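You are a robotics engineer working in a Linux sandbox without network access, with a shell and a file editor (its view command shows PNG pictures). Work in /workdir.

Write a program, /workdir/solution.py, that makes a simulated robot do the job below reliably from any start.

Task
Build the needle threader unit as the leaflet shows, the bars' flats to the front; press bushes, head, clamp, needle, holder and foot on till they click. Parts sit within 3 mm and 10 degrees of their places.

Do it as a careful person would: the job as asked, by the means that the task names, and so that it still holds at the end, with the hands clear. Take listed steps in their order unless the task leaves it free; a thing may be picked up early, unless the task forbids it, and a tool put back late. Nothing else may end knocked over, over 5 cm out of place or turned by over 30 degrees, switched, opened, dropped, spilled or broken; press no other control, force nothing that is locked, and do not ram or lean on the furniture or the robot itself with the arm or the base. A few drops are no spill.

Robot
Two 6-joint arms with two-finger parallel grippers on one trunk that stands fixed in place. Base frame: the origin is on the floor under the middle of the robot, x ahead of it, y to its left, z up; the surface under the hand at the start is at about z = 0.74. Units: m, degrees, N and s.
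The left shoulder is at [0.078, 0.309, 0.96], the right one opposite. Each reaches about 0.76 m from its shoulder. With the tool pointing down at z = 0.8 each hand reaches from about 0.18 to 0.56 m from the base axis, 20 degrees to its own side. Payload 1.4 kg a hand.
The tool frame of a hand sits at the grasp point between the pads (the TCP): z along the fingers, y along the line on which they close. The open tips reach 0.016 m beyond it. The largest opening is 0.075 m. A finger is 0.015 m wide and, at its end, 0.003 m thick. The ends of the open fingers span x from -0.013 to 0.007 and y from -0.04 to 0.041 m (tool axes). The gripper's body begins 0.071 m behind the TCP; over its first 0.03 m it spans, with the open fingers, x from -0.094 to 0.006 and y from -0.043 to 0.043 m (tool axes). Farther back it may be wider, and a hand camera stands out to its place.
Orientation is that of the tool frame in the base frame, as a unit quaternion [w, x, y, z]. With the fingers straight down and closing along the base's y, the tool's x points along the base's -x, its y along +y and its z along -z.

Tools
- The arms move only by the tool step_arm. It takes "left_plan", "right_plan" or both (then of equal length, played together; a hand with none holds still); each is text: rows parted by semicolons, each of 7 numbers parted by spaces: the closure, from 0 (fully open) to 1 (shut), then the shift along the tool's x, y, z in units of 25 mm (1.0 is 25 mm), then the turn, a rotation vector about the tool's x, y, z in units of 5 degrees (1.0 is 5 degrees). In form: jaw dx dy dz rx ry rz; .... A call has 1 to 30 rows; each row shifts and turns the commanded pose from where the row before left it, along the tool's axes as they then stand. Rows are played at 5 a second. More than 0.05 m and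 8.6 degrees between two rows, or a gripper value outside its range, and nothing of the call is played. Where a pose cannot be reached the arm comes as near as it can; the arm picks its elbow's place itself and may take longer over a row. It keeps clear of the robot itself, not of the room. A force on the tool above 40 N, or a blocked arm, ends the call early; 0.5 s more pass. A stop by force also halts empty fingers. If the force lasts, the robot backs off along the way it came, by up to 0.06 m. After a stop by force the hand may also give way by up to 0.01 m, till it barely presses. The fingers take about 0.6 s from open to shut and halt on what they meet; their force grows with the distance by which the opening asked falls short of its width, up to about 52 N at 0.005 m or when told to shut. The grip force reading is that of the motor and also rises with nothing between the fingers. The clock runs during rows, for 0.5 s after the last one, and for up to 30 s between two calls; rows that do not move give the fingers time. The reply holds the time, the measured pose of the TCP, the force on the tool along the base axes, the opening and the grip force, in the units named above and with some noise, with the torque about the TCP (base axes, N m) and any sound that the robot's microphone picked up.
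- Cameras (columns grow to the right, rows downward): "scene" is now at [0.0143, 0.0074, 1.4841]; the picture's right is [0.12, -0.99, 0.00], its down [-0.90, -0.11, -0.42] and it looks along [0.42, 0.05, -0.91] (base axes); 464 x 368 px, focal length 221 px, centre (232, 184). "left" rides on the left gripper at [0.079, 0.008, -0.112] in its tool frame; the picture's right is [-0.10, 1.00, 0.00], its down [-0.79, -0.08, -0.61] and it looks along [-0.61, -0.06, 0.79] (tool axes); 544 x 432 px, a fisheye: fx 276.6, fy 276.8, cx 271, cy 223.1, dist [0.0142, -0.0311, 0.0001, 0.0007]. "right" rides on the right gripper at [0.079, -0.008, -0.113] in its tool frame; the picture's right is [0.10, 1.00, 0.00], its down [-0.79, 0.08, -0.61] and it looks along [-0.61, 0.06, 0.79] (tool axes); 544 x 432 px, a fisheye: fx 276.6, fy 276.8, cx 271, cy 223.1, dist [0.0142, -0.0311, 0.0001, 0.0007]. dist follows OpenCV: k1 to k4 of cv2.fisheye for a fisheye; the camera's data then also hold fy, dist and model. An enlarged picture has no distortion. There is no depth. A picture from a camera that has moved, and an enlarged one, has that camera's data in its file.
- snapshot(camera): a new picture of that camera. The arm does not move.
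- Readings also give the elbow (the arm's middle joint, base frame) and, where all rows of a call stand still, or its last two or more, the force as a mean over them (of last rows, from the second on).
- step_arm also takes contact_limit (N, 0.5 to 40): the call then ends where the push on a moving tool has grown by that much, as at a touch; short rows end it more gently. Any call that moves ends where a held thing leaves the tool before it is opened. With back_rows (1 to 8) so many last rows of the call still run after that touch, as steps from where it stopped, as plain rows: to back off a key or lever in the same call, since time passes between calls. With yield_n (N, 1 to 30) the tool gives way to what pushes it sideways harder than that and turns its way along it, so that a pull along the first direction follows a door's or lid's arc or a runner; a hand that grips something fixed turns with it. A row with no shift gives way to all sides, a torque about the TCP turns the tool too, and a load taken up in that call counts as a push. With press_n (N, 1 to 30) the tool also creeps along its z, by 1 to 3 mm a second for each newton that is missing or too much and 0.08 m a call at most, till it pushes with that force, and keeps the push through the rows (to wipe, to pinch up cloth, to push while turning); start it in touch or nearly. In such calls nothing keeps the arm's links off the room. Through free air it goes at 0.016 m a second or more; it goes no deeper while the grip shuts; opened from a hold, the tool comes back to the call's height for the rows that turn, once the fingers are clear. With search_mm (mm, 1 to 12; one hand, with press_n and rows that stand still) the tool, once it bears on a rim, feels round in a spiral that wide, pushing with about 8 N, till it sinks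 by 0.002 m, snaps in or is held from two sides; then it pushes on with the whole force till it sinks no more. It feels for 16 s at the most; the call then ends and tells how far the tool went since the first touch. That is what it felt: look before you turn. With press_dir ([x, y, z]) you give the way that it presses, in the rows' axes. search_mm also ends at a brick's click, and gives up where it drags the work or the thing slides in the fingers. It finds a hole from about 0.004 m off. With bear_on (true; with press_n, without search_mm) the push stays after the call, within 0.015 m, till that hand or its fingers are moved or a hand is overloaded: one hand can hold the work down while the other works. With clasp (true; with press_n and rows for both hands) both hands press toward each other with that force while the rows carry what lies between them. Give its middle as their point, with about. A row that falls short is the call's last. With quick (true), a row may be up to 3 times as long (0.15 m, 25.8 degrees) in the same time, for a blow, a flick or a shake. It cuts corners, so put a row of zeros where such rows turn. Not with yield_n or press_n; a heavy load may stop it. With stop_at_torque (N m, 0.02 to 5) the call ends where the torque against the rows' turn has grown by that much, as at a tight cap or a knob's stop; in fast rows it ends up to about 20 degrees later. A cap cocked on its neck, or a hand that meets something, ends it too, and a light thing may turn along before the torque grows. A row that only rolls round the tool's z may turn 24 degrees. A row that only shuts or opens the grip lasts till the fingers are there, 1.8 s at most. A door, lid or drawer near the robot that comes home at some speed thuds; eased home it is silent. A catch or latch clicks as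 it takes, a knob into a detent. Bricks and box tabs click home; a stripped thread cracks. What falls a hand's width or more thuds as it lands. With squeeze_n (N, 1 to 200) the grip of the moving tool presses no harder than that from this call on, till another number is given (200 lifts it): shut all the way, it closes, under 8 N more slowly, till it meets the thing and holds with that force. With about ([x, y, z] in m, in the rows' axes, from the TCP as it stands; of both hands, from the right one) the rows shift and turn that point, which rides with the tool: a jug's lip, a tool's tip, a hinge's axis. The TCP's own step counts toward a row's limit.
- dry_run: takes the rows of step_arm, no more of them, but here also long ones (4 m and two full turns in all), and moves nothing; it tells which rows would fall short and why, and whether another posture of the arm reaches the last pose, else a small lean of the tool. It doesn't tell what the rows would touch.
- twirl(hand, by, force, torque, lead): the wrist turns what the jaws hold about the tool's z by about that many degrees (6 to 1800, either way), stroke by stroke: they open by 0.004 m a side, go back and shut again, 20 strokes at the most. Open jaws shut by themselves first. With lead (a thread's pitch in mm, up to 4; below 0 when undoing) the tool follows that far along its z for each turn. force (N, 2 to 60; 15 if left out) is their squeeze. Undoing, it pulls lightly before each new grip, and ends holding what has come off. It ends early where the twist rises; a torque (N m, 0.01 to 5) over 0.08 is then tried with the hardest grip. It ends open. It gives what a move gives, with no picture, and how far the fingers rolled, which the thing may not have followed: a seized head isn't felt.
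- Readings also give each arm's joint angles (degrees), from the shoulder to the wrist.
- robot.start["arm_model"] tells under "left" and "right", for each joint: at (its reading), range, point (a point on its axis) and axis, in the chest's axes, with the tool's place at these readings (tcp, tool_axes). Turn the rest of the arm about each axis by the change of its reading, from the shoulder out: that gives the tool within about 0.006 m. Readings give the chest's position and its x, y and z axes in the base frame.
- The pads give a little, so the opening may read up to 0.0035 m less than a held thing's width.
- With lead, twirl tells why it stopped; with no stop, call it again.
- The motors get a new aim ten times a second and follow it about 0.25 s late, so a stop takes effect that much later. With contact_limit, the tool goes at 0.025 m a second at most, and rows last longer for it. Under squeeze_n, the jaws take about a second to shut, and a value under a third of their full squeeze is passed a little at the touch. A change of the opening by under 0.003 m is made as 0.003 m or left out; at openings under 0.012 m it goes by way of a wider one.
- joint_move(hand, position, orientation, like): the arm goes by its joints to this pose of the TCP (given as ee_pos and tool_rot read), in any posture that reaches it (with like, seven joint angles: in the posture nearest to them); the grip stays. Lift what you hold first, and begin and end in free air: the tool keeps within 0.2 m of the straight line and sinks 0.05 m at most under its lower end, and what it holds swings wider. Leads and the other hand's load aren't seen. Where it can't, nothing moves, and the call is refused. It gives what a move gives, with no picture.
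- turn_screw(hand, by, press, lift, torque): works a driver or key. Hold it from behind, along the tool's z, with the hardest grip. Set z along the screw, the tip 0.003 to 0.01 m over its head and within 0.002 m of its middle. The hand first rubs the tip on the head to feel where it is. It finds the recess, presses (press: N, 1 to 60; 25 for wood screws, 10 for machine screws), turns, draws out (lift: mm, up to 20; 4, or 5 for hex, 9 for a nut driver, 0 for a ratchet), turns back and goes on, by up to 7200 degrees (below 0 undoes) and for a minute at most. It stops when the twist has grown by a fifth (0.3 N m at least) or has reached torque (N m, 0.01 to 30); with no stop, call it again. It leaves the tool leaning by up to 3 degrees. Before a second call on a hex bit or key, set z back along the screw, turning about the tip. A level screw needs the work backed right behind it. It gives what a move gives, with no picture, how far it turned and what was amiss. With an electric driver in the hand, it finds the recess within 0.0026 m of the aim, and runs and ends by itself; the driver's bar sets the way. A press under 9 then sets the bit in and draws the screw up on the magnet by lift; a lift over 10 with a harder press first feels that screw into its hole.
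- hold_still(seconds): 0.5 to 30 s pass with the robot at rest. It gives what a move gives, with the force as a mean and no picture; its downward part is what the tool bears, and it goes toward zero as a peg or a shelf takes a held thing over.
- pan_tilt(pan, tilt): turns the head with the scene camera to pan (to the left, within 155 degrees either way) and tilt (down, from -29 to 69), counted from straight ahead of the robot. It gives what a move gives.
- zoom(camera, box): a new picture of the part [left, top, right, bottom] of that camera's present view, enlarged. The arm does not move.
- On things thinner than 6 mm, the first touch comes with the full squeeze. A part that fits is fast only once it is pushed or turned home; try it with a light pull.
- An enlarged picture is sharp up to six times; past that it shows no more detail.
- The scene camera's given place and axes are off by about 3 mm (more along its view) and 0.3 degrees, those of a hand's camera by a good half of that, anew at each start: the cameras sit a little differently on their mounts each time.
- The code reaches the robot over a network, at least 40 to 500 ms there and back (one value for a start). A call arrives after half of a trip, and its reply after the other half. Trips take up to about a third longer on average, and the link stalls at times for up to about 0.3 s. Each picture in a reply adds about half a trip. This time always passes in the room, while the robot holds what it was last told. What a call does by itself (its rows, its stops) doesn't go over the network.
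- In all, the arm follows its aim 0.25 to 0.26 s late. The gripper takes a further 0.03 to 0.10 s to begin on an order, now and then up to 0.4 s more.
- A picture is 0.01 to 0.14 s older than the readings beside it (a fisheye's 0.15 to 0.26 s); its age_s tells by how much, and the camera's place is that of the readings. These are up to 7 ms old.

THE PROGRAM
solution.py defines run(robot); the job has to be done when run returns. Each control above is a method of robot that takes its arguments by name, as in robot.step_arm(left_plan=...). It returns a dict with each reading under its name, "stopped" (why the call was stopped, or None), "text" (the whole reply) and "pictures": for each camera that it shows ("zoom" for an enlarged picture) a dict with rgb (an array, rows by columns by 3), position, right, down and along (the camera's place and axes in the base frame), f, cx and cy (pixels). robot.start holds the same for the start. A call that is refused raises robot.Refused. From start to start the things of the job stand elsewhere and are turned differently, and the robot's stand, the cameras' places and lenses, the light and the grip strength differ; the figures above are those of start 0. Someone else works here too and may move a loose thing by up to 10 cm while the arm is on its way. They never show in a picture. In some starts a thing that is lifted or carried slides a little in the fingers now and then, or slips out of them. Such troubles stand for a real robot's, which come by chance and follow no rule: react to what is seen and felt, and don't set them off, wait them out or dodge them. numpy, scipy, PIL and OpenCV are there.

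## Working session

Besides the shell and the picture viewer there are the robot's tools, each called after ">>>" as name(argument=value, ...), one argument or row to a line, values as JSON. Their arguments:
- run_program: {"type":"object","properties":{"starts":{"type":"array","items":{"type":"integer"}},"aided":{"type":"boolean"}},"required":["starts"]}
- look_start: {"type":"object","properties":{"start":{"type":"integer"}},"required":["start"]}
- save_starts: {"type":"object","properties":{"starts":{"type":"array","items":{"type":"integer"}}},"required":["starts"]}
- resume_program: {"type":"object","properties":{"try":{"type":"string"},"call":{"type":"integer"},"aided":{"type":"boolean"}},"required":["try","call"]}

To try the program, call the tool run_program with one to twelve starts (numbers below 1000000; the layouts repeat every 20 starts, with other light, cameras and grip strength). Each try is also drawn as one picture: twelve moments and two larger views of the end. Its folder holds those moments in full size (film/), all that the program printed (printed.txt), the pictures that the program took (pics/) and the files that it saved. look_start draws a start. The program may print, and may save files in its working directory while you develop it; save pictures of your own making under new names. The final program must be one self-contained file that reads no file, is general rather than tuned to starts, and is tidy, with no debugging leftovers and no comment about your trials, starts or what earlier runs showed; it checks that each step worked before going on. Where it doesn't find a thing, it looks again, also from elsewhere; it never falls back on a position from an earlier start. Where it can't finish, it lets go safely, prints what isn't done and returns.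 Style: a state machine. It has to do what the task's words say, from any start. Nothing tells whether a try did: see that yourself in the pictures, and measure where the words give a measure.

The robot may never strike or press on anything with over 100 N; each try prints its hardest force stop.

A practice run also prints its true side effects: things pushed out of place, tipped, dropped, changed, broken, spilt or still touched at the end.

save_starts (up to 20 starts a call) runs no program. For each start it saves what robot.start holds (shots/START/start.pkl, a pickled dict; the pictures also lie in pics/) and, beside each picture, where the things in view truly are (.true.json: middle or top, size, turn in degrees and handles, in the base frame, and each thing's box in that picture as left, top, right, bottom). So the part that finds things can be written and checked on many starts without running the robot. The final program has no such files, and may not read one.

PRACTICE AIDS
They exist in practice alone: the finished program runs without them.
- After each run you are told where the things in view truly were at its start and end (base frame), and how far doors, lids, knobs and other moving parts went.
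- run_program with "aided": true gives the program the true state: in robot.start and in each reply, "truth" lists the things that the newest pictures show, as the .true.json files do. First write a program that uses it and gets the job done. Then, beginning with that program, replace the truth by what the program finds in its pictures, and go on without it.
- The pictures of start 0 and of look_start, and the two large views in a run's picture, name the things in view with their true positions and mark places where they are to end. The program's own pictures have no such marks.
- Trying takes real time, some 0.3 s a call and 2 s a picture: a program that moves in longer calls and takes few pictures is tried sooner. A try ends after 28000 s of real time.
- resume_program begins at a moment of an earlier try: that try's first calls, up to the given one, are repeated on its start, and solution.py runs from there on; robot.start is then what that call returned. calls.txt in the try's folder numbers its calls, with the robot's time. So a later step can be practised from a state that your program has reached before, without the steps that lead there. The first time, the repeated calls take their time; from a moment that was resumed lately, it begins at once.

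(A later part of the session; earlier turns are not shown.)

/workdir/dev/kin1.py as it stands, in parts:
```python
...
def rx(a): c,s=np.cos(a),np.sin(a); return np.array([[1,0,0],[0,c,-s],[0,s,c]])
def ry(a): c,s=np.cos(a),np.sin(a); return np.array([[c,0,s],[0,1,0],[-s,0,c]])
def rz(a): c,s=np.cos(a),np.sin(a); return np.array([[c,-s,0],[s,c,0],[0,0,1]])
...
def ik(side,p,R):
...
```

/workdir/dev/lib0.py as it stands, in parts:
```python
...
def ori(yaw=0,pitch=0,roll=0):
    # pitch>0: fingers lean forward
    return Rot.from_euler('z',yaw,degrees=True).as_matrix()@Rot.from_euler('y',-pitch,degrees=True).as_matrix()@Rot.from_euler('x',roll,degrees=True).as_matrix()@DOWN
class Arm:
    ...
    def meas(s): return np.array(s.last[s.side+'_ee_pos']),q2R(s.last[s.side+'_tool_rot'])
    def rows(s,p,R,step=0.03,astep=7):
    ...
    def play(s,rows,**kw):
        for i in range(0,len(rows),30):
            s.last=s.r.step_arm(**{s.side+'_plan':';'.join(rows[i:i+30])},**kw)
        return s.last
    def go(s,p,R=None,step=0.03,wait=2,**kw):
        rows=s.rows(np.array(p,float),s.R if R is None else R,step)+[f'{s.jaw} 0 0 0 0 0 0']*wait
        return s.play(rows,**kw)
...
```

View /tmp/m1.png

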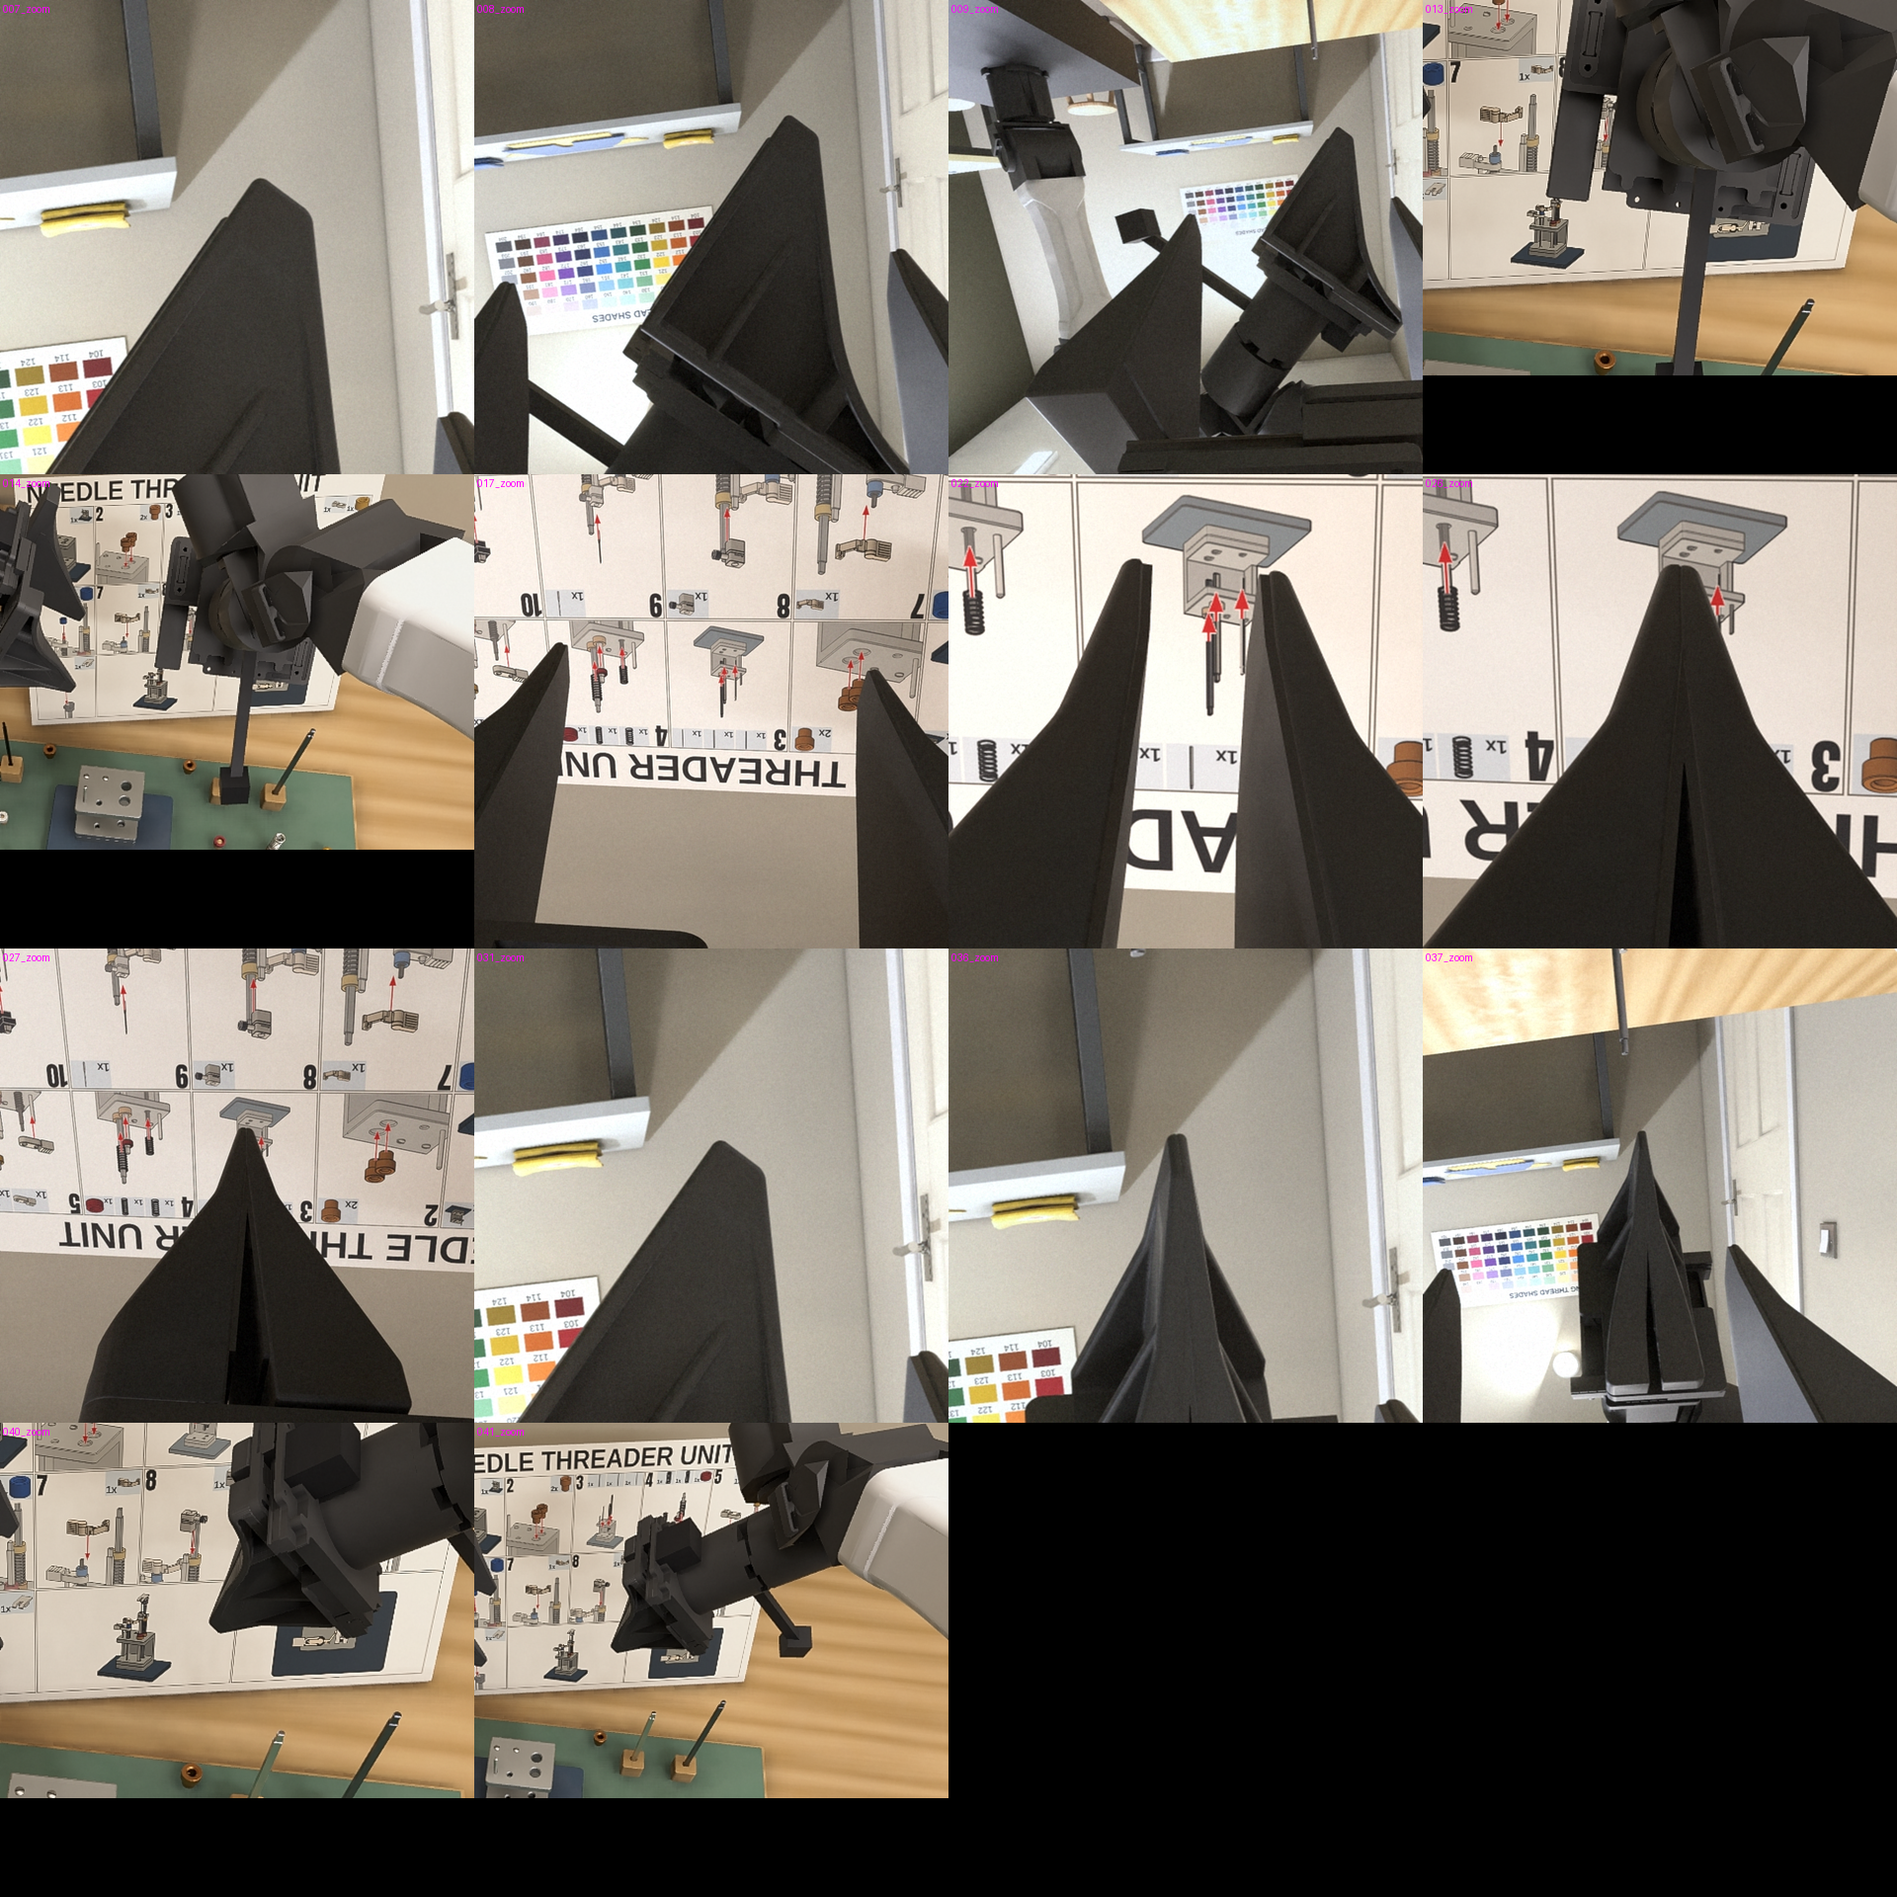

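```bash
cd /workdir; cat >> dev/kin1.py <<'E'
def fk(side,q):
    a,sh,el,w,g,h=q; f=sh+el-np.pi/2+w; e=el-np.arctan2(0.06,0.245); L1,L2=0.264,np.hypot(0.245,0.06)
    r=0.02+L1*np.sin(sh)+L2*np.sin(sh+e)+0.074*np.cos(f); z=L1*np.cos(sh)+L2*np.cos(sh+e)-0.074*np.sin(f)
    R=rz(a)@ry(f)@rz(np.pi/2-g)@rx(h)@ry(np.pi/2)
    return np.array([0.06+r*np.cos(a),0.3*side+r*np.sin(a),0.96+z])+0.1663*R[:,2]+0.044*R[:,0],R
def readq(side,r):
    q=np.radians(np.array(r[('left' if side>0 else 'right')+'_joint angles'])[[0,1,3,4,5,6]])
    if side>0: q=q*[-1,1,1,1,-1,-1]+[0,0,0,0,np.pi,0]
    return q
E
cat > solution.py <<'E'
import sys; sys.path.insert(0,'/workdir/dev')
from lib0 import *; import kin1
np.set_printoptions(precision=2,suppress=True,linewidth=200)
def run(robot):
    t0=time.time(); print('wall',time.strftime('%H:%M:%S'))
    A=Arm(robot,'right'); sg=-1
    A.go([0.42,-0.15,1.03],ori(0,40),wait=8)
    q0=kin1.ik(sg,A.p,A.R); log=[]
    def rec(tag):
        r=A.last; p,R=A.meas(); qc=kin1.ik(sg,A.p,A.R); q=kin1.readq(sg,r)
        log.append((tag,r['time'],qc,q,p,R,r['right_force'],r['right_ft_torque']))
        print(tag,r['time'],np.degrees(qc-q0),np.degrees(q-q0),np.degrees(kin1.ik(sg,p,R)-q0),(p-A.p)*1000,r['right_force'])
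    rec('start')
    stp=np.radians([.2,.25,.3,.6,.6,.6])
    for k in [1,2,3,4,5,6,7,8,6,4,2,0,-1,-2,-3,-4,-5,-6,-7,-8,-6,-4,-2,-1,0,1,2]:
        p,R=kin1.fk(sg,q0+k*stp); A.go(p,R,wait=1); rec('ramp')
    for i in range(3):
        A.last=robot.hold_still(seconds=1.5); rec('hold')
    rng=np.random.default_rng(0)
    for per,n in ((2,12),(2,12),(2,12),(1,16),(1,16),(1,16),(3,8),(3,8)):
        qt=q0+rng.uniform(-3,3,6)*stp; rows=[]
        for k in range(n):
            p,R=kin1.fk(sg,qt+stp*8*(1-k/n)*(-1)**k); rows+=A.rows(p,R,0.049,8.5)+['0 0 0 0 0 0 0']*(per-1)
        p,R=kin1.fk(sg,qt); rows+=A.rows(p,R)+['0 0 0 0 0 0 0']
        A.play(rows); rec(f'dith{per}')
    pickle.dump(log,open('log.pkl','wb')); print('wall',time.strftime('%H:%M:%S'))
E
```

```text
(no output)
```

>>> run_program(
  starts=[0,4,14,19],
)

```text
start 0: the program ran to its end; ended at 94 s after 44 calls; force stops 0; side effects: none; picture: runs/009_start0/film.png
truly, at the start (base frame, m): threader shaft middle [0.42, 0.14, 0.812], turned -90.0 degrees; needle bar middle [0.421, -0.13, 0.818], turned -90.0 degrees; presser bar middle [0.421, -0.195, 0.835], turned -90.0 degrees; oil ring middle [0.35, -0.13, 0.764], turned -90.0 degrees; presser spring middle [0.35, -0.195, 0.778], turned -90.0 degrees; presser collar middle [0.35, -0.26, 0.765], turned -90.0 degrees; return spring middle [0.42, 0.205, 0.772], turned -90.0 degrees; threader lever middle [0.35, 0.155, 0.766], turned -90.0 degrees; stop collar middle [0.35, 0.23, 0.765], turned -90.0 degrees; bronze bush middle [0.452, -0.088, 0.761], turned 123.0 degrees; bronze bush middle [0.453, 0.095, 0.761], turned -6.0 degrees; threader head middle [0.294, 0.136, 0.767], turned -90.0 degrees; needle clamp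 middle [0.29, -0.136, 0.77], turned -90.0 degrees; foot holder middle [0.288, -0.195, 0.771], turned -90.0 degrees; zigzag foot middle [0.285, -0.26, 0.765], turned -90.0 degrees; head frame middle [0.35, 0.005, 0.818], turned -90.0 degrees
truly, at the end (base frame, m): threader shaft middle [0.42, 0.14, 0.812], turned -90.0 degrees; needle bar middle [0.421, -0.13, 0.818], turned -90.0 degrees; presser bar middle [0.421, -0.195, 0.835], turned -90.0 degrees; oil ring middle [0.35, -0.13, 0.764], turned -90.0 degrees; presser spring middle [0.35, -0.195, 0.778], turned -90.0 degrees; presser collar middle [0.35, -0.26, 0.765], turned -90.0 degrees; return spring middle [0.42, 0.205, 0.772], turned -90.0 degrees; threader lever middle [0.35, 0.155, 0.766], turned -90.0 degrees; stop collar middle [0.35, 0.23, 0.765], turned -90.0 degrees; bronze bush middle [0.452, -0.088, 0.761], turned 123.0 degrees; bronze bush middle [0.453, 0.095, 0.761], turned -6.0 degrees; threader head middle [0.294, 0.136, 0.767], turned -90.0 degrees; needle clamp middle [0.29, -0.136, 0.77], turned -90.0 degrees; foot holder middle [0.288, -0.195, 0.771], turned -90.0 degrees; zigzag foot middle [0.285, -0.26, 0.765], turned -90.0 degrees; head frame middle [0.35, 0.005, 0.818], turned -90.0 degrees
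6 -1.2 -1.2 -1.2] [-0.81 -0.77 -1.07 -2.72 -2.23 -1.93] [-0.8  -0.77 -0.9  -2.9  -2.25 -2.08] [6.1  2.64 6.92] [0.1, 0.2, 0.3]
ramp 27.6 [-0.2  -0.25 -0.3  -0.6  -0.6  -0.6 ] [-0.61 -0.67 -0.97 -2.12 -1.53 -1.23] [-0.55 -0.79 -0.91 -2.18 -1.43 -1.17] [ 6.38  2.75 10.4 ] [0.3, -0.6, 1.2]
ramp 28.6 [-0.  0. -0.  0. -0. -0.] [-0.61 -0.67 -0.97 -1.62 -1.43 -0.83] [-0.62 -0.74 -0.89 -1.7  -1.47 -0.89] [ 7.5  3.1 13.3] [0.7, -0.2, 1.4]
ramp 29.6 [0.2  0.25 0.3  0.6  0.6  0.6 ] [-0.41 -0.57 -0.97 -0.72 -0.73 -0.23] [-0.46 -0.69 -0.8  -0.9  -0.79 -0.21] [ 7.46  2.69 15.31] [0.0, -0.6, 1.1]
ramp 30.6 [0.4 0.5 0.6 1.2 1.2 1.2] [-0.21 -0.47 -0.47 -0.22 -0.23  0.37] [-0.21 -0.41 -0.55 -0.2  -0.15  0.38] [ 7.36  2.93 14.92] [-0.7, -1.8, 0.3]
hold 32.6 [0.4 0.5 0.6 1.2 1.2 1.2] [-0.21 -0.47 -0.47 -0.22 -0.23  0.37] [-0.22 -0.38 -0.51 -0.18 -0.23  0.29] [ 7.16  2.93 14.42] [0.1, -0.6, 2.2]
hold 34.7 [0.4 0.5 0.6 1.2 1.2 1.2] [-0.21 -0.47 -0.37 -0.22 -0.23  0.37] [-0.17 -0.4  -0.4  -0.23 -0.16  0.45] [ 6.96  3.13 14.02] [0.0, -0.8, 0.9]
hold 36.8 [0.4 0.5 0.6 1.2 1.2 1.2] [-0.21 -0.47 -0.37 -0.22 -0.23  0.37] [-0.14 -0.44 -0.27 -0.34 -0.18  0.36] [ 6.76  3.23 13.62] [-0.2, -0.4, 0.9]
dith2 44.6 [ 0.16 -0.35 -0.83 -1.74  1.13  1.49] [ 0.09 -0.17 -0.77 -1.72  1.07  1.27] [ 0.03 -0.09 -0.84 -1.69  1.07  1.29] [ 0.5  -0.78 -1.76] [1.2, 1.2, 0.1]
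dith2 52.6 [ 0.13  0.34  0.08  1.57  1.14 -1.79] [ 0.19  0.63  0.03  1.68  1.27 -1.73] [ 0.16  0.57  0.01  1.72  1.29 -1.69] [ 0.01 -0.18 -1.17] [0.4, 0.7, 0.5]
dith2 60.4 [ 0.43 -0.7   0.41 -1.17  1.31  0.15] [ 0.49 -0.47  0.73 -1.12  1.47 -0.03] [ 0.47 -0.47  0.7  -1.11  1.45  0.06] [-0.72 -0.56 -3.31] [-0.1, 0.4, -0.1]
dith1 66.6 [-0.24 -0.12 -0.85 -1.35  0.61  0.53] [-0.21 -0.07 -0.77 -1.12  0.67  0.37] [-0.12 -0.04 -0.87 -1.14  0.74  0.37] [-0.75  0.04 -0.73] [-1.1, 0.4, 0.1]
dith1 73.0 [ 0.14 -0.17  0.89  1.73  0.67  0.54] [-0.01 -0.07  0.73  1.98  0.77  0.27] [ 0.03 -0.06  0.74  2.04  0.87  0.34] [-0.   -1.6  -0.22] [-1.5, -0.5, -0.8]
dith1 79.2 [ 0.23 -0.17 -0.66  0.8   0.09 -0.68] [ 0.29 -0.07 -0.47  1.08  0.17 -0.83] [ 0.25 -0.07 -0.46  1.03  0.18 -0.82] [-1.22 -0.88 -2.23] [-0.9, 0.0, -0.3]
dith3 86.8 [-0.02  0.58  0.78 -0.51  0.26 -0.64] [ 0.09  1.13  0.73 -0.52  0.07 -0.73] [ 0.14  1.15  0.79 -0.52  0.15 -0.64] [-0.02  1.54 -3.74] [0.7, 0.4, -0.3]
dith3 94.4 [ 0.11 -0.24 -0.2   1.4  -0.98  0.44] [ 0.19 -0.17 -0.27  1.58 -1.03  0.47] [ 0.16 -0.2  -0.19  1.6  -1.02  0.46] [-0.81  0.11 -0.69] [-0.9, 0.0, -0.6]
wall 21:04:34

start 4: the program ran to its end; ended at 104 s after 44 calls; force stops 0; side effects: none; picture: runs/009_start4/film.png
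truly, at the start (base frame, m): threader shaft middle [0.57, 0.24, 0.812], turned -90.0 degrees; needle bar middle [0.571, -0.03, 0.818], turned -90.0 degrees; presser bar middle [0.571, -0.095, 0.835], turned -90.0 degrees; oil ring middle [0.5, -0.03, 0.764], turned -90.0 degrees; presser spring middle [0.5, -0.095, 0.778], turned -90.0 degrees; presser collar middle [0.5, -0.16, 0.765], turned -90.0 degrees; return spring middle [0.57, 0.305, 0.772], turned -90.0 degrees; threader lever middle [0.5, 0.255, 0.766], turned -90.0 degrees; stop collar middle [0.5, 0.33, 0.765], turned -90.0 degrees; bronze bush middle [0.55, 0.357, 0.761], turned -161.0 degrees; bronze bush middle [0.403, 0.009, 0.761], turned -150.0 degrees; threader head middle [0.444, 0.236, 0.767], turned -90.0 degrees; needle clamp middle [0.44, -0.036, 0.77], turned -90.0 degrees; foot holder middle [0.438, -0.095, 0.771], turned -90.0 degrees; zigzag foot middle [0.435, -0.16, 0.765], turned -90.0 degrees; head frame middle [0.5, 0.105, 0.818], turned -90.0 degrees
truly, at the end (base frame, m): threader shaft middle [0.57, 0.24, 0.812], turned -90.0 degrees; needle bar middle [0.571, -0.03, 0.818], turned -90.0 degrees; presser bar middle [0.571, -0.095, 0.835], turned -90.0 degrees; oil ring middle [0.5, -0.03, 0.764], turned -90.0 degrees; presser spring middle [0.5, -0.095, 0.778], turned -90.0 degrees; presser collar middle [0.5, -0.16, 0.765], turned -90.0 degrees; return spring middle [0.57, 0.305, 0.772], turned -90.0 degrees; threader lever middle [0.5, 0.255, 0.766], turned -90.0 degrees; stop collar middle [0.5, 0.33, 0.765], turned -90.0 degrees; bronze bush middle [0.55, 0.357, 0.761], turned -161.0 degrees; bronze bush middle [0.403, 0.009, 0.761], turned -150.0 degrees; threader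 head middle [0.444, 0.236, 0.767], turned -90.0 degrees; needle clamp middle [0.44, -0.036, 0.77], turned -90.0 degrees; machine needle middle [0.38, -0.03, 0.772], turned -90.0 degrees; foot holder middle [0.438, -0.095, 0.771], turned -90.0 degrees; zigzag foot middle [0.435, -0.16, 0.765], turned -90.0 degrees
.4]
ramp 31.8 [-0.4 -0.5 -0.6 -1.2 -1.2 -1.2] [-0.81 -0.27 -1.47 -2.52 -2.23 -2.13] [-0.81 -0.19 -1.5  -2.46 -2.17 -2.05] [7.2  2.94 6.02] [1.0, -0.1, 0.3]
ramp 33.0 [-0.2  -0.25 -0.3  -0.6  -0.6  -0.6 ] [-0.61 -0.17 -1.17 -2.12 -1.53 -1.43] [-0.59 -0.22 -1.13 -2.14 -1.46 -1.38] [7.68 3.05 7.9 ] [0.4, 0.2, 2.1]
ramp 34.2 [ 0. -0. -0.  0.  0.  0.] [-0.51 -0.17 -0.57 -1.72 -1.13 -1.13] [-0.53 -0.24 -0.51 -1.76 -1.15 -1.15] [7.3 2.5 7.8] [1.2, 0.3, 1.9]
ramp 35.4 [0.2  0.25 0.3  0.6  0.6  0.6 ] [-0.31 -0.17 -0.57 -0.72 -0.43 -0.13] [-0.27 -0.18 -0.52 -0.7  -0.38 -0.13] [ 6.56  2.39 10.01] [0.2, 0.0, 1.0]
ramp 36.5 [0.4 0.5 0.6 1.2 1.2 1.2] [-0.11 -0.17  0.13 -0.42  0.17  0.07] [-0.09 -0.23  0.2  -0.48  0.11  0.03] [6.26 2.23 9.72] [0.7, -0.3, 0.2]
hold 38.8 [0.4 0.5 0.6 1.2 1.2 1.2] [-0.01 -0.17  0.13 -0.22  0.17  0.17] [-0.07 -0.13  0.06 -0.15  0.12  0.09] [5.66 2.03 9.32] [0.7, -0.3, 0.6]
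hold 41.1 [0.4 0.5 0.6 1.2 1.2 1.2] [-0.01 -0.17  0.13 -0.22  0.17  0.17] [-0.06 -0.17  0.17 -0.22  0.13  0.11] [5.46 2.03 9.02] [-0.5, -0.5, 0.2]
hold 43.5 [0.4 0.5 0.6 1.2 1.2 1.2] [-0.01 -0.17  0.13 -0.12  0.17  0.17] [-0.03 -0.18  0.23 -0.26  0.14  0.13] [5.36 2.13 8.82] [-0.1, -0.7, 0.3]
dith2 51.7 [ 0.16 -0.35 -0.83 -1.74  1.13  1.49] [ 0.19 -0.37 -0.57 -1.52  1.07  1.57] [ 0.11 -0.35 -0.58 -1.55  1.01  1.54] [-1.3  -0.68 -2.06] [-0.4, -0.5, -0.1]
dith2 60.1 [ 0.13  0.34  0.08  1.57  1.14 -1.79] [ 0.19  0.33  0.33  1.68  1.17 -1.93] [ 0.12  0.38  0.26  1.72  1.16 -1.92] [-0.99 -0.78 -1.57] [0.0, 0.7, -0.9]
dith2 68.3 [ 0.43 -0.7   0.41 -1.17  1.31  0.15] [ 0.29 -0.87  0.53 -1.22  1.27 -0.13] [ 0.26 -0.92  0.55 -1.29  1.29 -0.11] [ 0.18 -1.36  0.79] [-0.1, -0.1, -0.5]
dith1 74.7 [-0.24 -0.12 -0.85 -1.35  0.61  0.53] [-0.11 -0.27 -0.57 -1.32  0.77  0.47] [-0.13 -0.26 -0.54 -1.38  0.71  0.48] [-1.15 -0.06 -0.93] [-1.7, -1.4, -0.3]
dith1 81.3 [ 0.14 -0.17  0.89  1.73  0.67  0.54] [0.29 0.13 0.73 1.88 0.77 0.57] [0.29 0.06 0.78 1.85 0.78 0.5 ] [-0.1   0.7  -0.92] [0.8, 0.7, 0.4]
dith1 87.7 [ 0.23 -0.17 -0.66  0.8   0.09 -0.68] [ 0.39 -0.57 -0.47  1.28  0.27 -0.73] [ 0.41 -0.51 -0.5   1.3   0.37 -0.76] [-2.72 -0.98  0.37] [-0.3, -0.4, 0.5]
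dith3 95.7 [-0.02  0.58  0.78 -0.51  0.26 -0.64] [ 0.19  0.63  1.03 -0.42  0.37 -0.53] [ 0.19  0.56  1.06 -0.5   0.39 -0.47] [-1.32  0.64 -1.54] [0.0, 0.1, -0.4]
dith3 103.6 [ 0.11 -0.24 -0.2   1.4  -0.98  0.44] [ 0.19  0.23 -0.27  0.98 -0.73  0.27] [ 0.13  0.29 -0.26  1.   -0.78  0.2 ] [ 2.29  0.51 -2.19] [0.6, 1.4, -0.5]
wall 21:04:40

start 14: the program ran to its end; ended at 94 s after 44 calls; force stops 0; side effects: none; picture: runs/009_start14/film.png
truly, at the start (base frame, m): threader shaft middle [0.47, 0.29, 0.812], turned -90.0 degrees; needle bar middle [0.471, 0.02, 0.818], turned -90.0 degrees; presser bar middle [0.471, -0.045, 0.835], turned -90.0 degrees; oil ring middle [0.4, 0.02, 0.764], turned -90.0 degrees; presser spring middle [0.4, -0.045, 0.778], turned -90.0 degrees; presser collar middle [0.4, -0.11, 0.765], turned -90.0 degrees; return spring middle [0.47, 0.355, 0.772], turned -90.0 degrees; threader lever middle [0.4, 0.305, 0.766], turned -90.0 degrees; stop collar middle [0.4, 0.38, 0.765], turned -90.0 degrees; bronze bush middle [0.312, 0.349, 0.761], turned -128.0 degrees; bronze bush middle [0.305, 0.387, 0.761], turned 135.0 degrees; threader head middle [0.345, 0.286, 0.767], turned -90.0 degrees; needle clamp middle [0.34, 0.014, 0.77], turned -90.0 degrees; foot holder middle [0.338, -0.045, 0.771], turned -90.0 degrees; zigzag foot middle [0.335, -0.11, 0.765], turned -90.0 degrees; head frame middle [0.4, 0.155, 0.818], turned -90.0 degrees
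truly, at the end (base frame, m): threader shaft middle [0.47, 0.29, 0.812], turned -90.0 degrees; needle bar middle [0.471, 0.02, 0.818], turned -90.0 degrees; presser bar middle [0.471, -0.045, 0.835], turned -90.0 degrees; oil ring middle [0.4, 0.02, 0.764], turned -90.0 degrees; presser spring middle [0.4, -0.045, 0.778], turned -90.0 degrees; presser collar middle [0.4, -0.11, 0.765], turned -90.0 degrees; return spring middle [0.47, 0.355, 0.772], turned -90.0 degrees; threader lever middle [0.4, 0.305, 0.766], turned -90.0 degrees; stop collar middle [0.4, 0.38, 0.765], turned -90.0 degrees; bronze bush middle [0.312, 0.349, 0.761], turned -128.0 degrees; bronze bush middle [0.305, 0.387, 0.761], turned 135.0 degrees; threader head middle [0.345, 0.286, 0.767], turned -90.0 degrees; needle clamp middle [0.34, 0.014, 0.77], turned -90.0 degrees; foot holder middle [0.338, -0.045, 0.771], turned -90.0 degrees; zigzag foot middle [0.335, -0.11, 0.765], turned -90.0 degrees; head frame middle [0.4, 0.155, 0.818], turned -90.0 degrees
5 -0.6 -1.2 -1.2 -1.2] [-0.91 -0.27 -1.17 -2.42 -2.43 -2.33] [-0.96 -0.33 -1.2  -2.44 -2.48 -2.43] [6.2  1.94 4.82] [0.6, 0.8, -0.2]
ramp 27.5 [-0.2  -0.25 -0.3  -0.6  -0.6  -0.6 ] [-0.91 -0.27 -1.17 -1.62 -1.73 -1.63] [-0.93 -0.28 -1.22 -1.54 -1.79 -1.65] [6.48 0.65 7.5 ] [0.4, 1.0, 0.3]
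ramp 28.4 [-0.  0.  0. -0. -0. -0.] [-0.71 -0.27 -1.17 -1.32 -1.13 -0.93] [-0.73 -0.32 -1.1  -1.38 -1.13 -0.92] [ 8.2  1.5 11.3] [1.9, 0.0, 1.1]
ramp 29.4 [0.2  0.25 0.3  0.6  0.6  0.6 ] [-0.21 -0.27 -0.67 -0.82 -0.23 -0.53] [-0.26 -0.22 -0.73 -0.69 -0.25 -0.44] [ 7.16  2.19 11.61] [0.3, -0.5, 0.5]
ramp 30.4 [0.4 0.5 0.6 1.2 1.2 1.2] [-0.11 -0.27 -0.47 -0.12  0.37  0.37] [-0.09 -0.23 -0.55 -0.04  0.35  0.26] [ 7.26  2.13 13.72] [0.5, -0.6, 1.3]
hold 32.5 [0.4 0.5 0.6 1.2 1.2 1.2] [-0.01 -0.27 -0.37 -0.12  0.37  0.37] [-0.06 -0.26 -0.43 -0.12  0.37  0.29] [ 7.06  2.23 13.32] [0.6, -0.2, 1.7]
hold 34.5 [0.4 0.5 0.6 1.2 1.2 1.2] [-0.01 -0.27 -0.37 -0.12  0.47  0.37] [ 0.04 -0.27 -0.34 -0.14  0.53  0.34] [ 6.76  2.33 12.92] [0.2, -0.6, 1.1]
hold 36.6 [0.4 0.5 0.6 1.2 1.2 1.2] [-0.01 -0.27 -0.27 -0.12  0.47  0.37] [ 0.04 -0.19 -0.4  -0.01  0.47  0.38] [ 6.56  2.43 12.52] [0.2, -1.5, 1.1]
dith2 44.4 [ 0.16 -0.35 -0.83 -1.74  1.13  1.49] [ 0.09 -0.17 -0.47 -1.72  0.97  1.37] [ 0.08 -0.18 -0.39 -1.78  1.01  1.4 ] [-0.8  -0.78 -3.86] [-0.4, -0.9, -0.6]
dith2 52.3 [ 0.13  0.34  0.08  1.57  1.14 -1.79] [ 0.19  0.53  0.13  1.78  1.17 -1.83] [ 0.08  0.58  0.1   1.81  1.09 -1.9 ] [-0.59 -0.58 -2.07] [0.6, 0.5, 0.7]
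dith2 60.1 [ 0.43 -0.7   0.41 -1.17  1.31  0.15] [ 0.59 -0.57  1.03 -1.62  1.47  0.07] [ 0.64 -0.61  1.04 -1.62  1.41  0.07] [-0.72  0.84 -3.61] [-0.3, -0.5, 0.4]
dith1 66.2 [-0.24 -0.12 -0.85 -1.35  0.61  0.53] [-0.21  0.13 -0.47 -1.32  0.57  0.37] [-0.13  0.07 -0.41 -1.33  0.66  0.33] [-1.35 -0.16 -4.03] [-0.8, -0.8, -0.5]
dith1 72.6 [ 0.14 -0.17  0.89  1.73  0.67  0.54] [ 0.19 -0.07  1.03  1.68  0.87  0.27] [ 0.11 -0.08  1.11  1.64  0.75  0.2 ] [-0.1  -0.8  -1.72] [1.5, 0.1, 0.4]
dith1 78.8 [ 0.23 -0.17 -0.66  0.8   0.09 -0.68] [ 0.39 -0.07 -0.37  1.28  0.37 -0.63] [ 0.39 -0.07 -0.4   1.27  0.32 -0.56] [-2.42 -0.68 -3.03] [-0.3, 0.3, 0.8]
dith3 86.4 [-0.02  0.58  0.78 -0.51  0.26 -0.64] [ 0.09  0.43  0.83 -0.52  0.67 -0.33] [ 0.08  0.49  0.82 -0.48  0.69 -0.26] [-0.12 -0.46  0.46] [0.9, 1.2, 0.4]
dith3 93.9 [ 0.11 -0.24 -0.2   1.4  -0.98  0.44] [ 0.19  0.03  0.53  1.08 -0.83  0.57] [ 0.18  0.04  0.48  1.15 -0.92  0.63] [-1.01 -0.09 -5.49] [-0.3, -0.2, -0.2]
wall 21:04:36

start 19: the program ran to its end; ended at 98 s after 44 calls; force stops 0; side effects: none; picture: runs/009_start19/film.png
truly, at the start (base frame, m): threader shaft middle [0.57, 0.29, 0.812], turned -90.0 degrees; needle bar middle [0.571, 0.02, 0.818], turned -90.0 degrees; presser bar middle [0.571, -0.045, 0.835], turned -90.0 degrees; oil ring middle [0.5, 0.02, 0.764], turned -90.0 degrees; presser spring middle [0.5, -0.045, 0.778], turned -90.0 degrees; presser collar middle [0.5, -0.11, 0.765], turned -90.0 degrees; return spring middle [0.57, 0.355, 0.772], turned -90.0 degrees; threader lever middle [0.5, 0.305, 0.766], turned -90.0 degrees; stop collar middle [0.5, 0.38, 0.765], turned -90.0 degrees; bronze bush middle [0.617, 0.342, 0.761], turned -171.0 degrees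; bronze bush middle [0.347, 0.312, 0.761], turned -14.0 degrees; threader head middle [0.444, 0.286, 0.767], turned -90.0 degrees; needle clamp middle [0.44, 0.014, 0.77], turned -90.0 degrees; foot holder middle [0.438, -0.045, 0.771], turned -90.0 degrees; zigzag foot middle [0.435, -0.11, 0.765], turned -90.0 degrees; head frame middle [0.5, 0.155, 0.818], turned -90.0 degrees
truly, at the end (base frame, m): threader shaft middle [0.57, 0.29, 0.812], turned -90.0 degrees; needle bar middle [0.571, 0.02, 0.818], turned -90.0 degrees; presser bar middle [0.571, -0.045, 0.835], turned -90.0 degrees; oil ring middle [0.5, 0.02, 0.764], turned -90.0 degrees; presser spring middle [0.5, -0.045, 0.778], turned -90.0 degrees; presser collar middle [0.5, -0.11, 0.765], turned -90.0 degrees; return spring middle [0.57, 0.355, 0.772], turned -90.0 degrees; threader lever middle [0.5, 0.305, 0.766], turned -90.0 degrees; stop collar middle [0.5, 0.38, 0.765], turned -90.0 degrees; bronze bush middle [0.617, 0.342, 0.761], turned -171.0 degrees; bronze bush middle [0.347, 0.312, 0.761], turned -14.0 degrees; threader head middle [0.444, 0.286, 0.767], turned -90.0 degrees; needle clamp middle [0.44, 0.014, 0.77], turned -90.0 degrees; machine needle middle [0.38, 0.02, 0.772], turned -90.0 degrees; foot holder middle [0.438, -0.045, 0.771], turned -90.0 degrees; zigzag foot middle [0.435, -0.11, 0.765], turned -90.0 degrees
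.6 -1.2 -1.2 -1.2] [-0.81 -0.57 -0.97 -2.62 -2.13 -1.93] [-0.75 -0.57 -0.97 -2.58 -2.09 -1.89] [5.5  2.44 5.42] [1.4, -0.3, -0.2]
ramp 30.0 [-0.2  -0.25 -0.3  -0.6  -0.6  -0.6 ] [-0.61 -0.57 -0.87 -2.12 -1.83 -1.53] [-0.64 -0.54 -0.96 -2.11 -1.77 -1.58] [6.48 2.95 8.7 ] [0.1, -0.6, -0.1]
ramp 31.1 [-0.  0.  0.  0. -0. -0.] [-0.21 -0.57 -0.87 -1.62 -0.73 -0.83] [-0.24 -0.59 -0.81 -1.66 -0.77 -0.85] [ 7.   3.6 12. ] [0.5, -0.2, 1.7]
ramp 32.1 [0.2  0.25 0.3  0.6  0.6  0.6 ] [-0.21 -0.57 -0.27 -0.82 -0.43 -0.23] [-0.22 -0.56 -0.29 -0.85 -0.51 -0.21] [ 5.66  2.69 11.21] [0.0, -0.8, 0.8]
ramp 33.2 [0.4 0.5 0.6 1.2 1.2 1.2] [ 0.09 -0.37 -0.27 -0.12  0.47  0.47] [ 0.12 -0.34 -0.32 -0.13  0.41  0.58] [ 6.26  3.23 13.22] [-0.4, -0.6, 0.4]
hold 35.3 [0.4 0.5 0.6 1.2 1.2 1.2] [ 0.19 -0.37 -0.17 -0.12  0.47  0.57] [ 0.19 -0.34 -0.25 -0.15  0.56  0.61] [ 6.06  3.23 12.82] [0.3, -1.3, 1.2]
hold 37.5 [0.4 0.5 0.6 1.2 1.2 1.2] [ 0.19 -0.37 -0.17 -0.12  0.47  0.57] [ 0.15 -0.44 -0.06 -0.3   0.39  0.49] [ 5.86  3.23 12.52] [0.6, -0.7, 0.6]
hold 39.6 [0.4 0.5 0.6 1.2 1.2 1.2] [ 0.19 -0.37 -0.17 -0.12  0.47  0.57] [ 0.18 -0.3  -0.21 -0.09  0.45  0.53] [ 5.76  3.23 12.22] [-0.3, -0.5, 0.1]
dith2 47.5 [ 0.16 -0.35 -0.83 -1.74  1.13  1.49] [ 0.19 -0.07 -0.47 -1.52  1.17  1.47] [ 0.21 -0.08 -0.44 -1.61  1.24  1.49] [-1.2  -0.68 -4.46] [0.1, 0.7, -1.9]
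dith2 55.7 [ 0.13  0.34  0.08  1.57  1.14 -1.79] [ 0.19  0.63 -0.07  1.78  1.27 -1.73] [ 0.18  0.58 -0.03  1.75  1.3  -1.67] [ 0.01 -0.08 -1.07] [1.0, 0.6, 0.5]
dith2 63.7 [ 0.43 -0.7   0.41 -1.17  1.31  0.15] [ 0.49 -0.37  0.73 -1.02  1.37  0.17] [ 0.51 -0.36  0.69 -0.99  1.39  0.16] [-1.12 -0.26 -4.21] [-0.1, -0.6, -1.3]
dith1 70.0 [-0.24 -0.12 -0.85 -1.35  0.61  0.53] [-0.11 -0.17 -0.67 -1.22  0.77  0.57] [-0.14 -0.21 -0.66 -1.32  0.7   0.46] [-0.95 -0.06 -0.63] [-0.7, -1.5, -0.5]
dith1 76.4 [ 0.14 -0.17  0.89  1.73  0.67  0.54] [ 0.19 -0.07  0.63  1.98  0.87  0.57] [ 0.24 -0.13  0.7   1.88  0.89  0.5 ] [0.1  0.1  0.78] [0.6, -0.8, 0.6]
dith1 82.7 [ 0.23 -0.17 -0.66  0.8   0.09 -0.68] [ 0.19  0.03 -0.77  1.28  0.27 -0.73] [ 0.2   0.13 -0.82  1.28  0.39 -0.81] [-0.42 -1.48 -1.63] [0.3, -0.3, -1.3]
dith3 90.5 [-0.02  0.58  0.78 -0.51  0.26 -0.64] [ 0.09  0.83  0.93 -0.52  0.47 -0.53] [ 0.09  0.78  1.03 -0.68  0.42 -0.59] [-0.12  0.24 -2.44] [0.3, 0.7, -0.8]
dith3 98.2 [ 0.11 -0.24 -0.2   1.4  -0.98  0.44] [ 0.19  0.03  0.23  1.18 -0.93  0.47] [ 0.16  0.11  0.16  1.27 -0.93  0.47] [-0.31  0.01 -4.19] [-0.4, 0.6, -0.3]
wall 21:04:39
```

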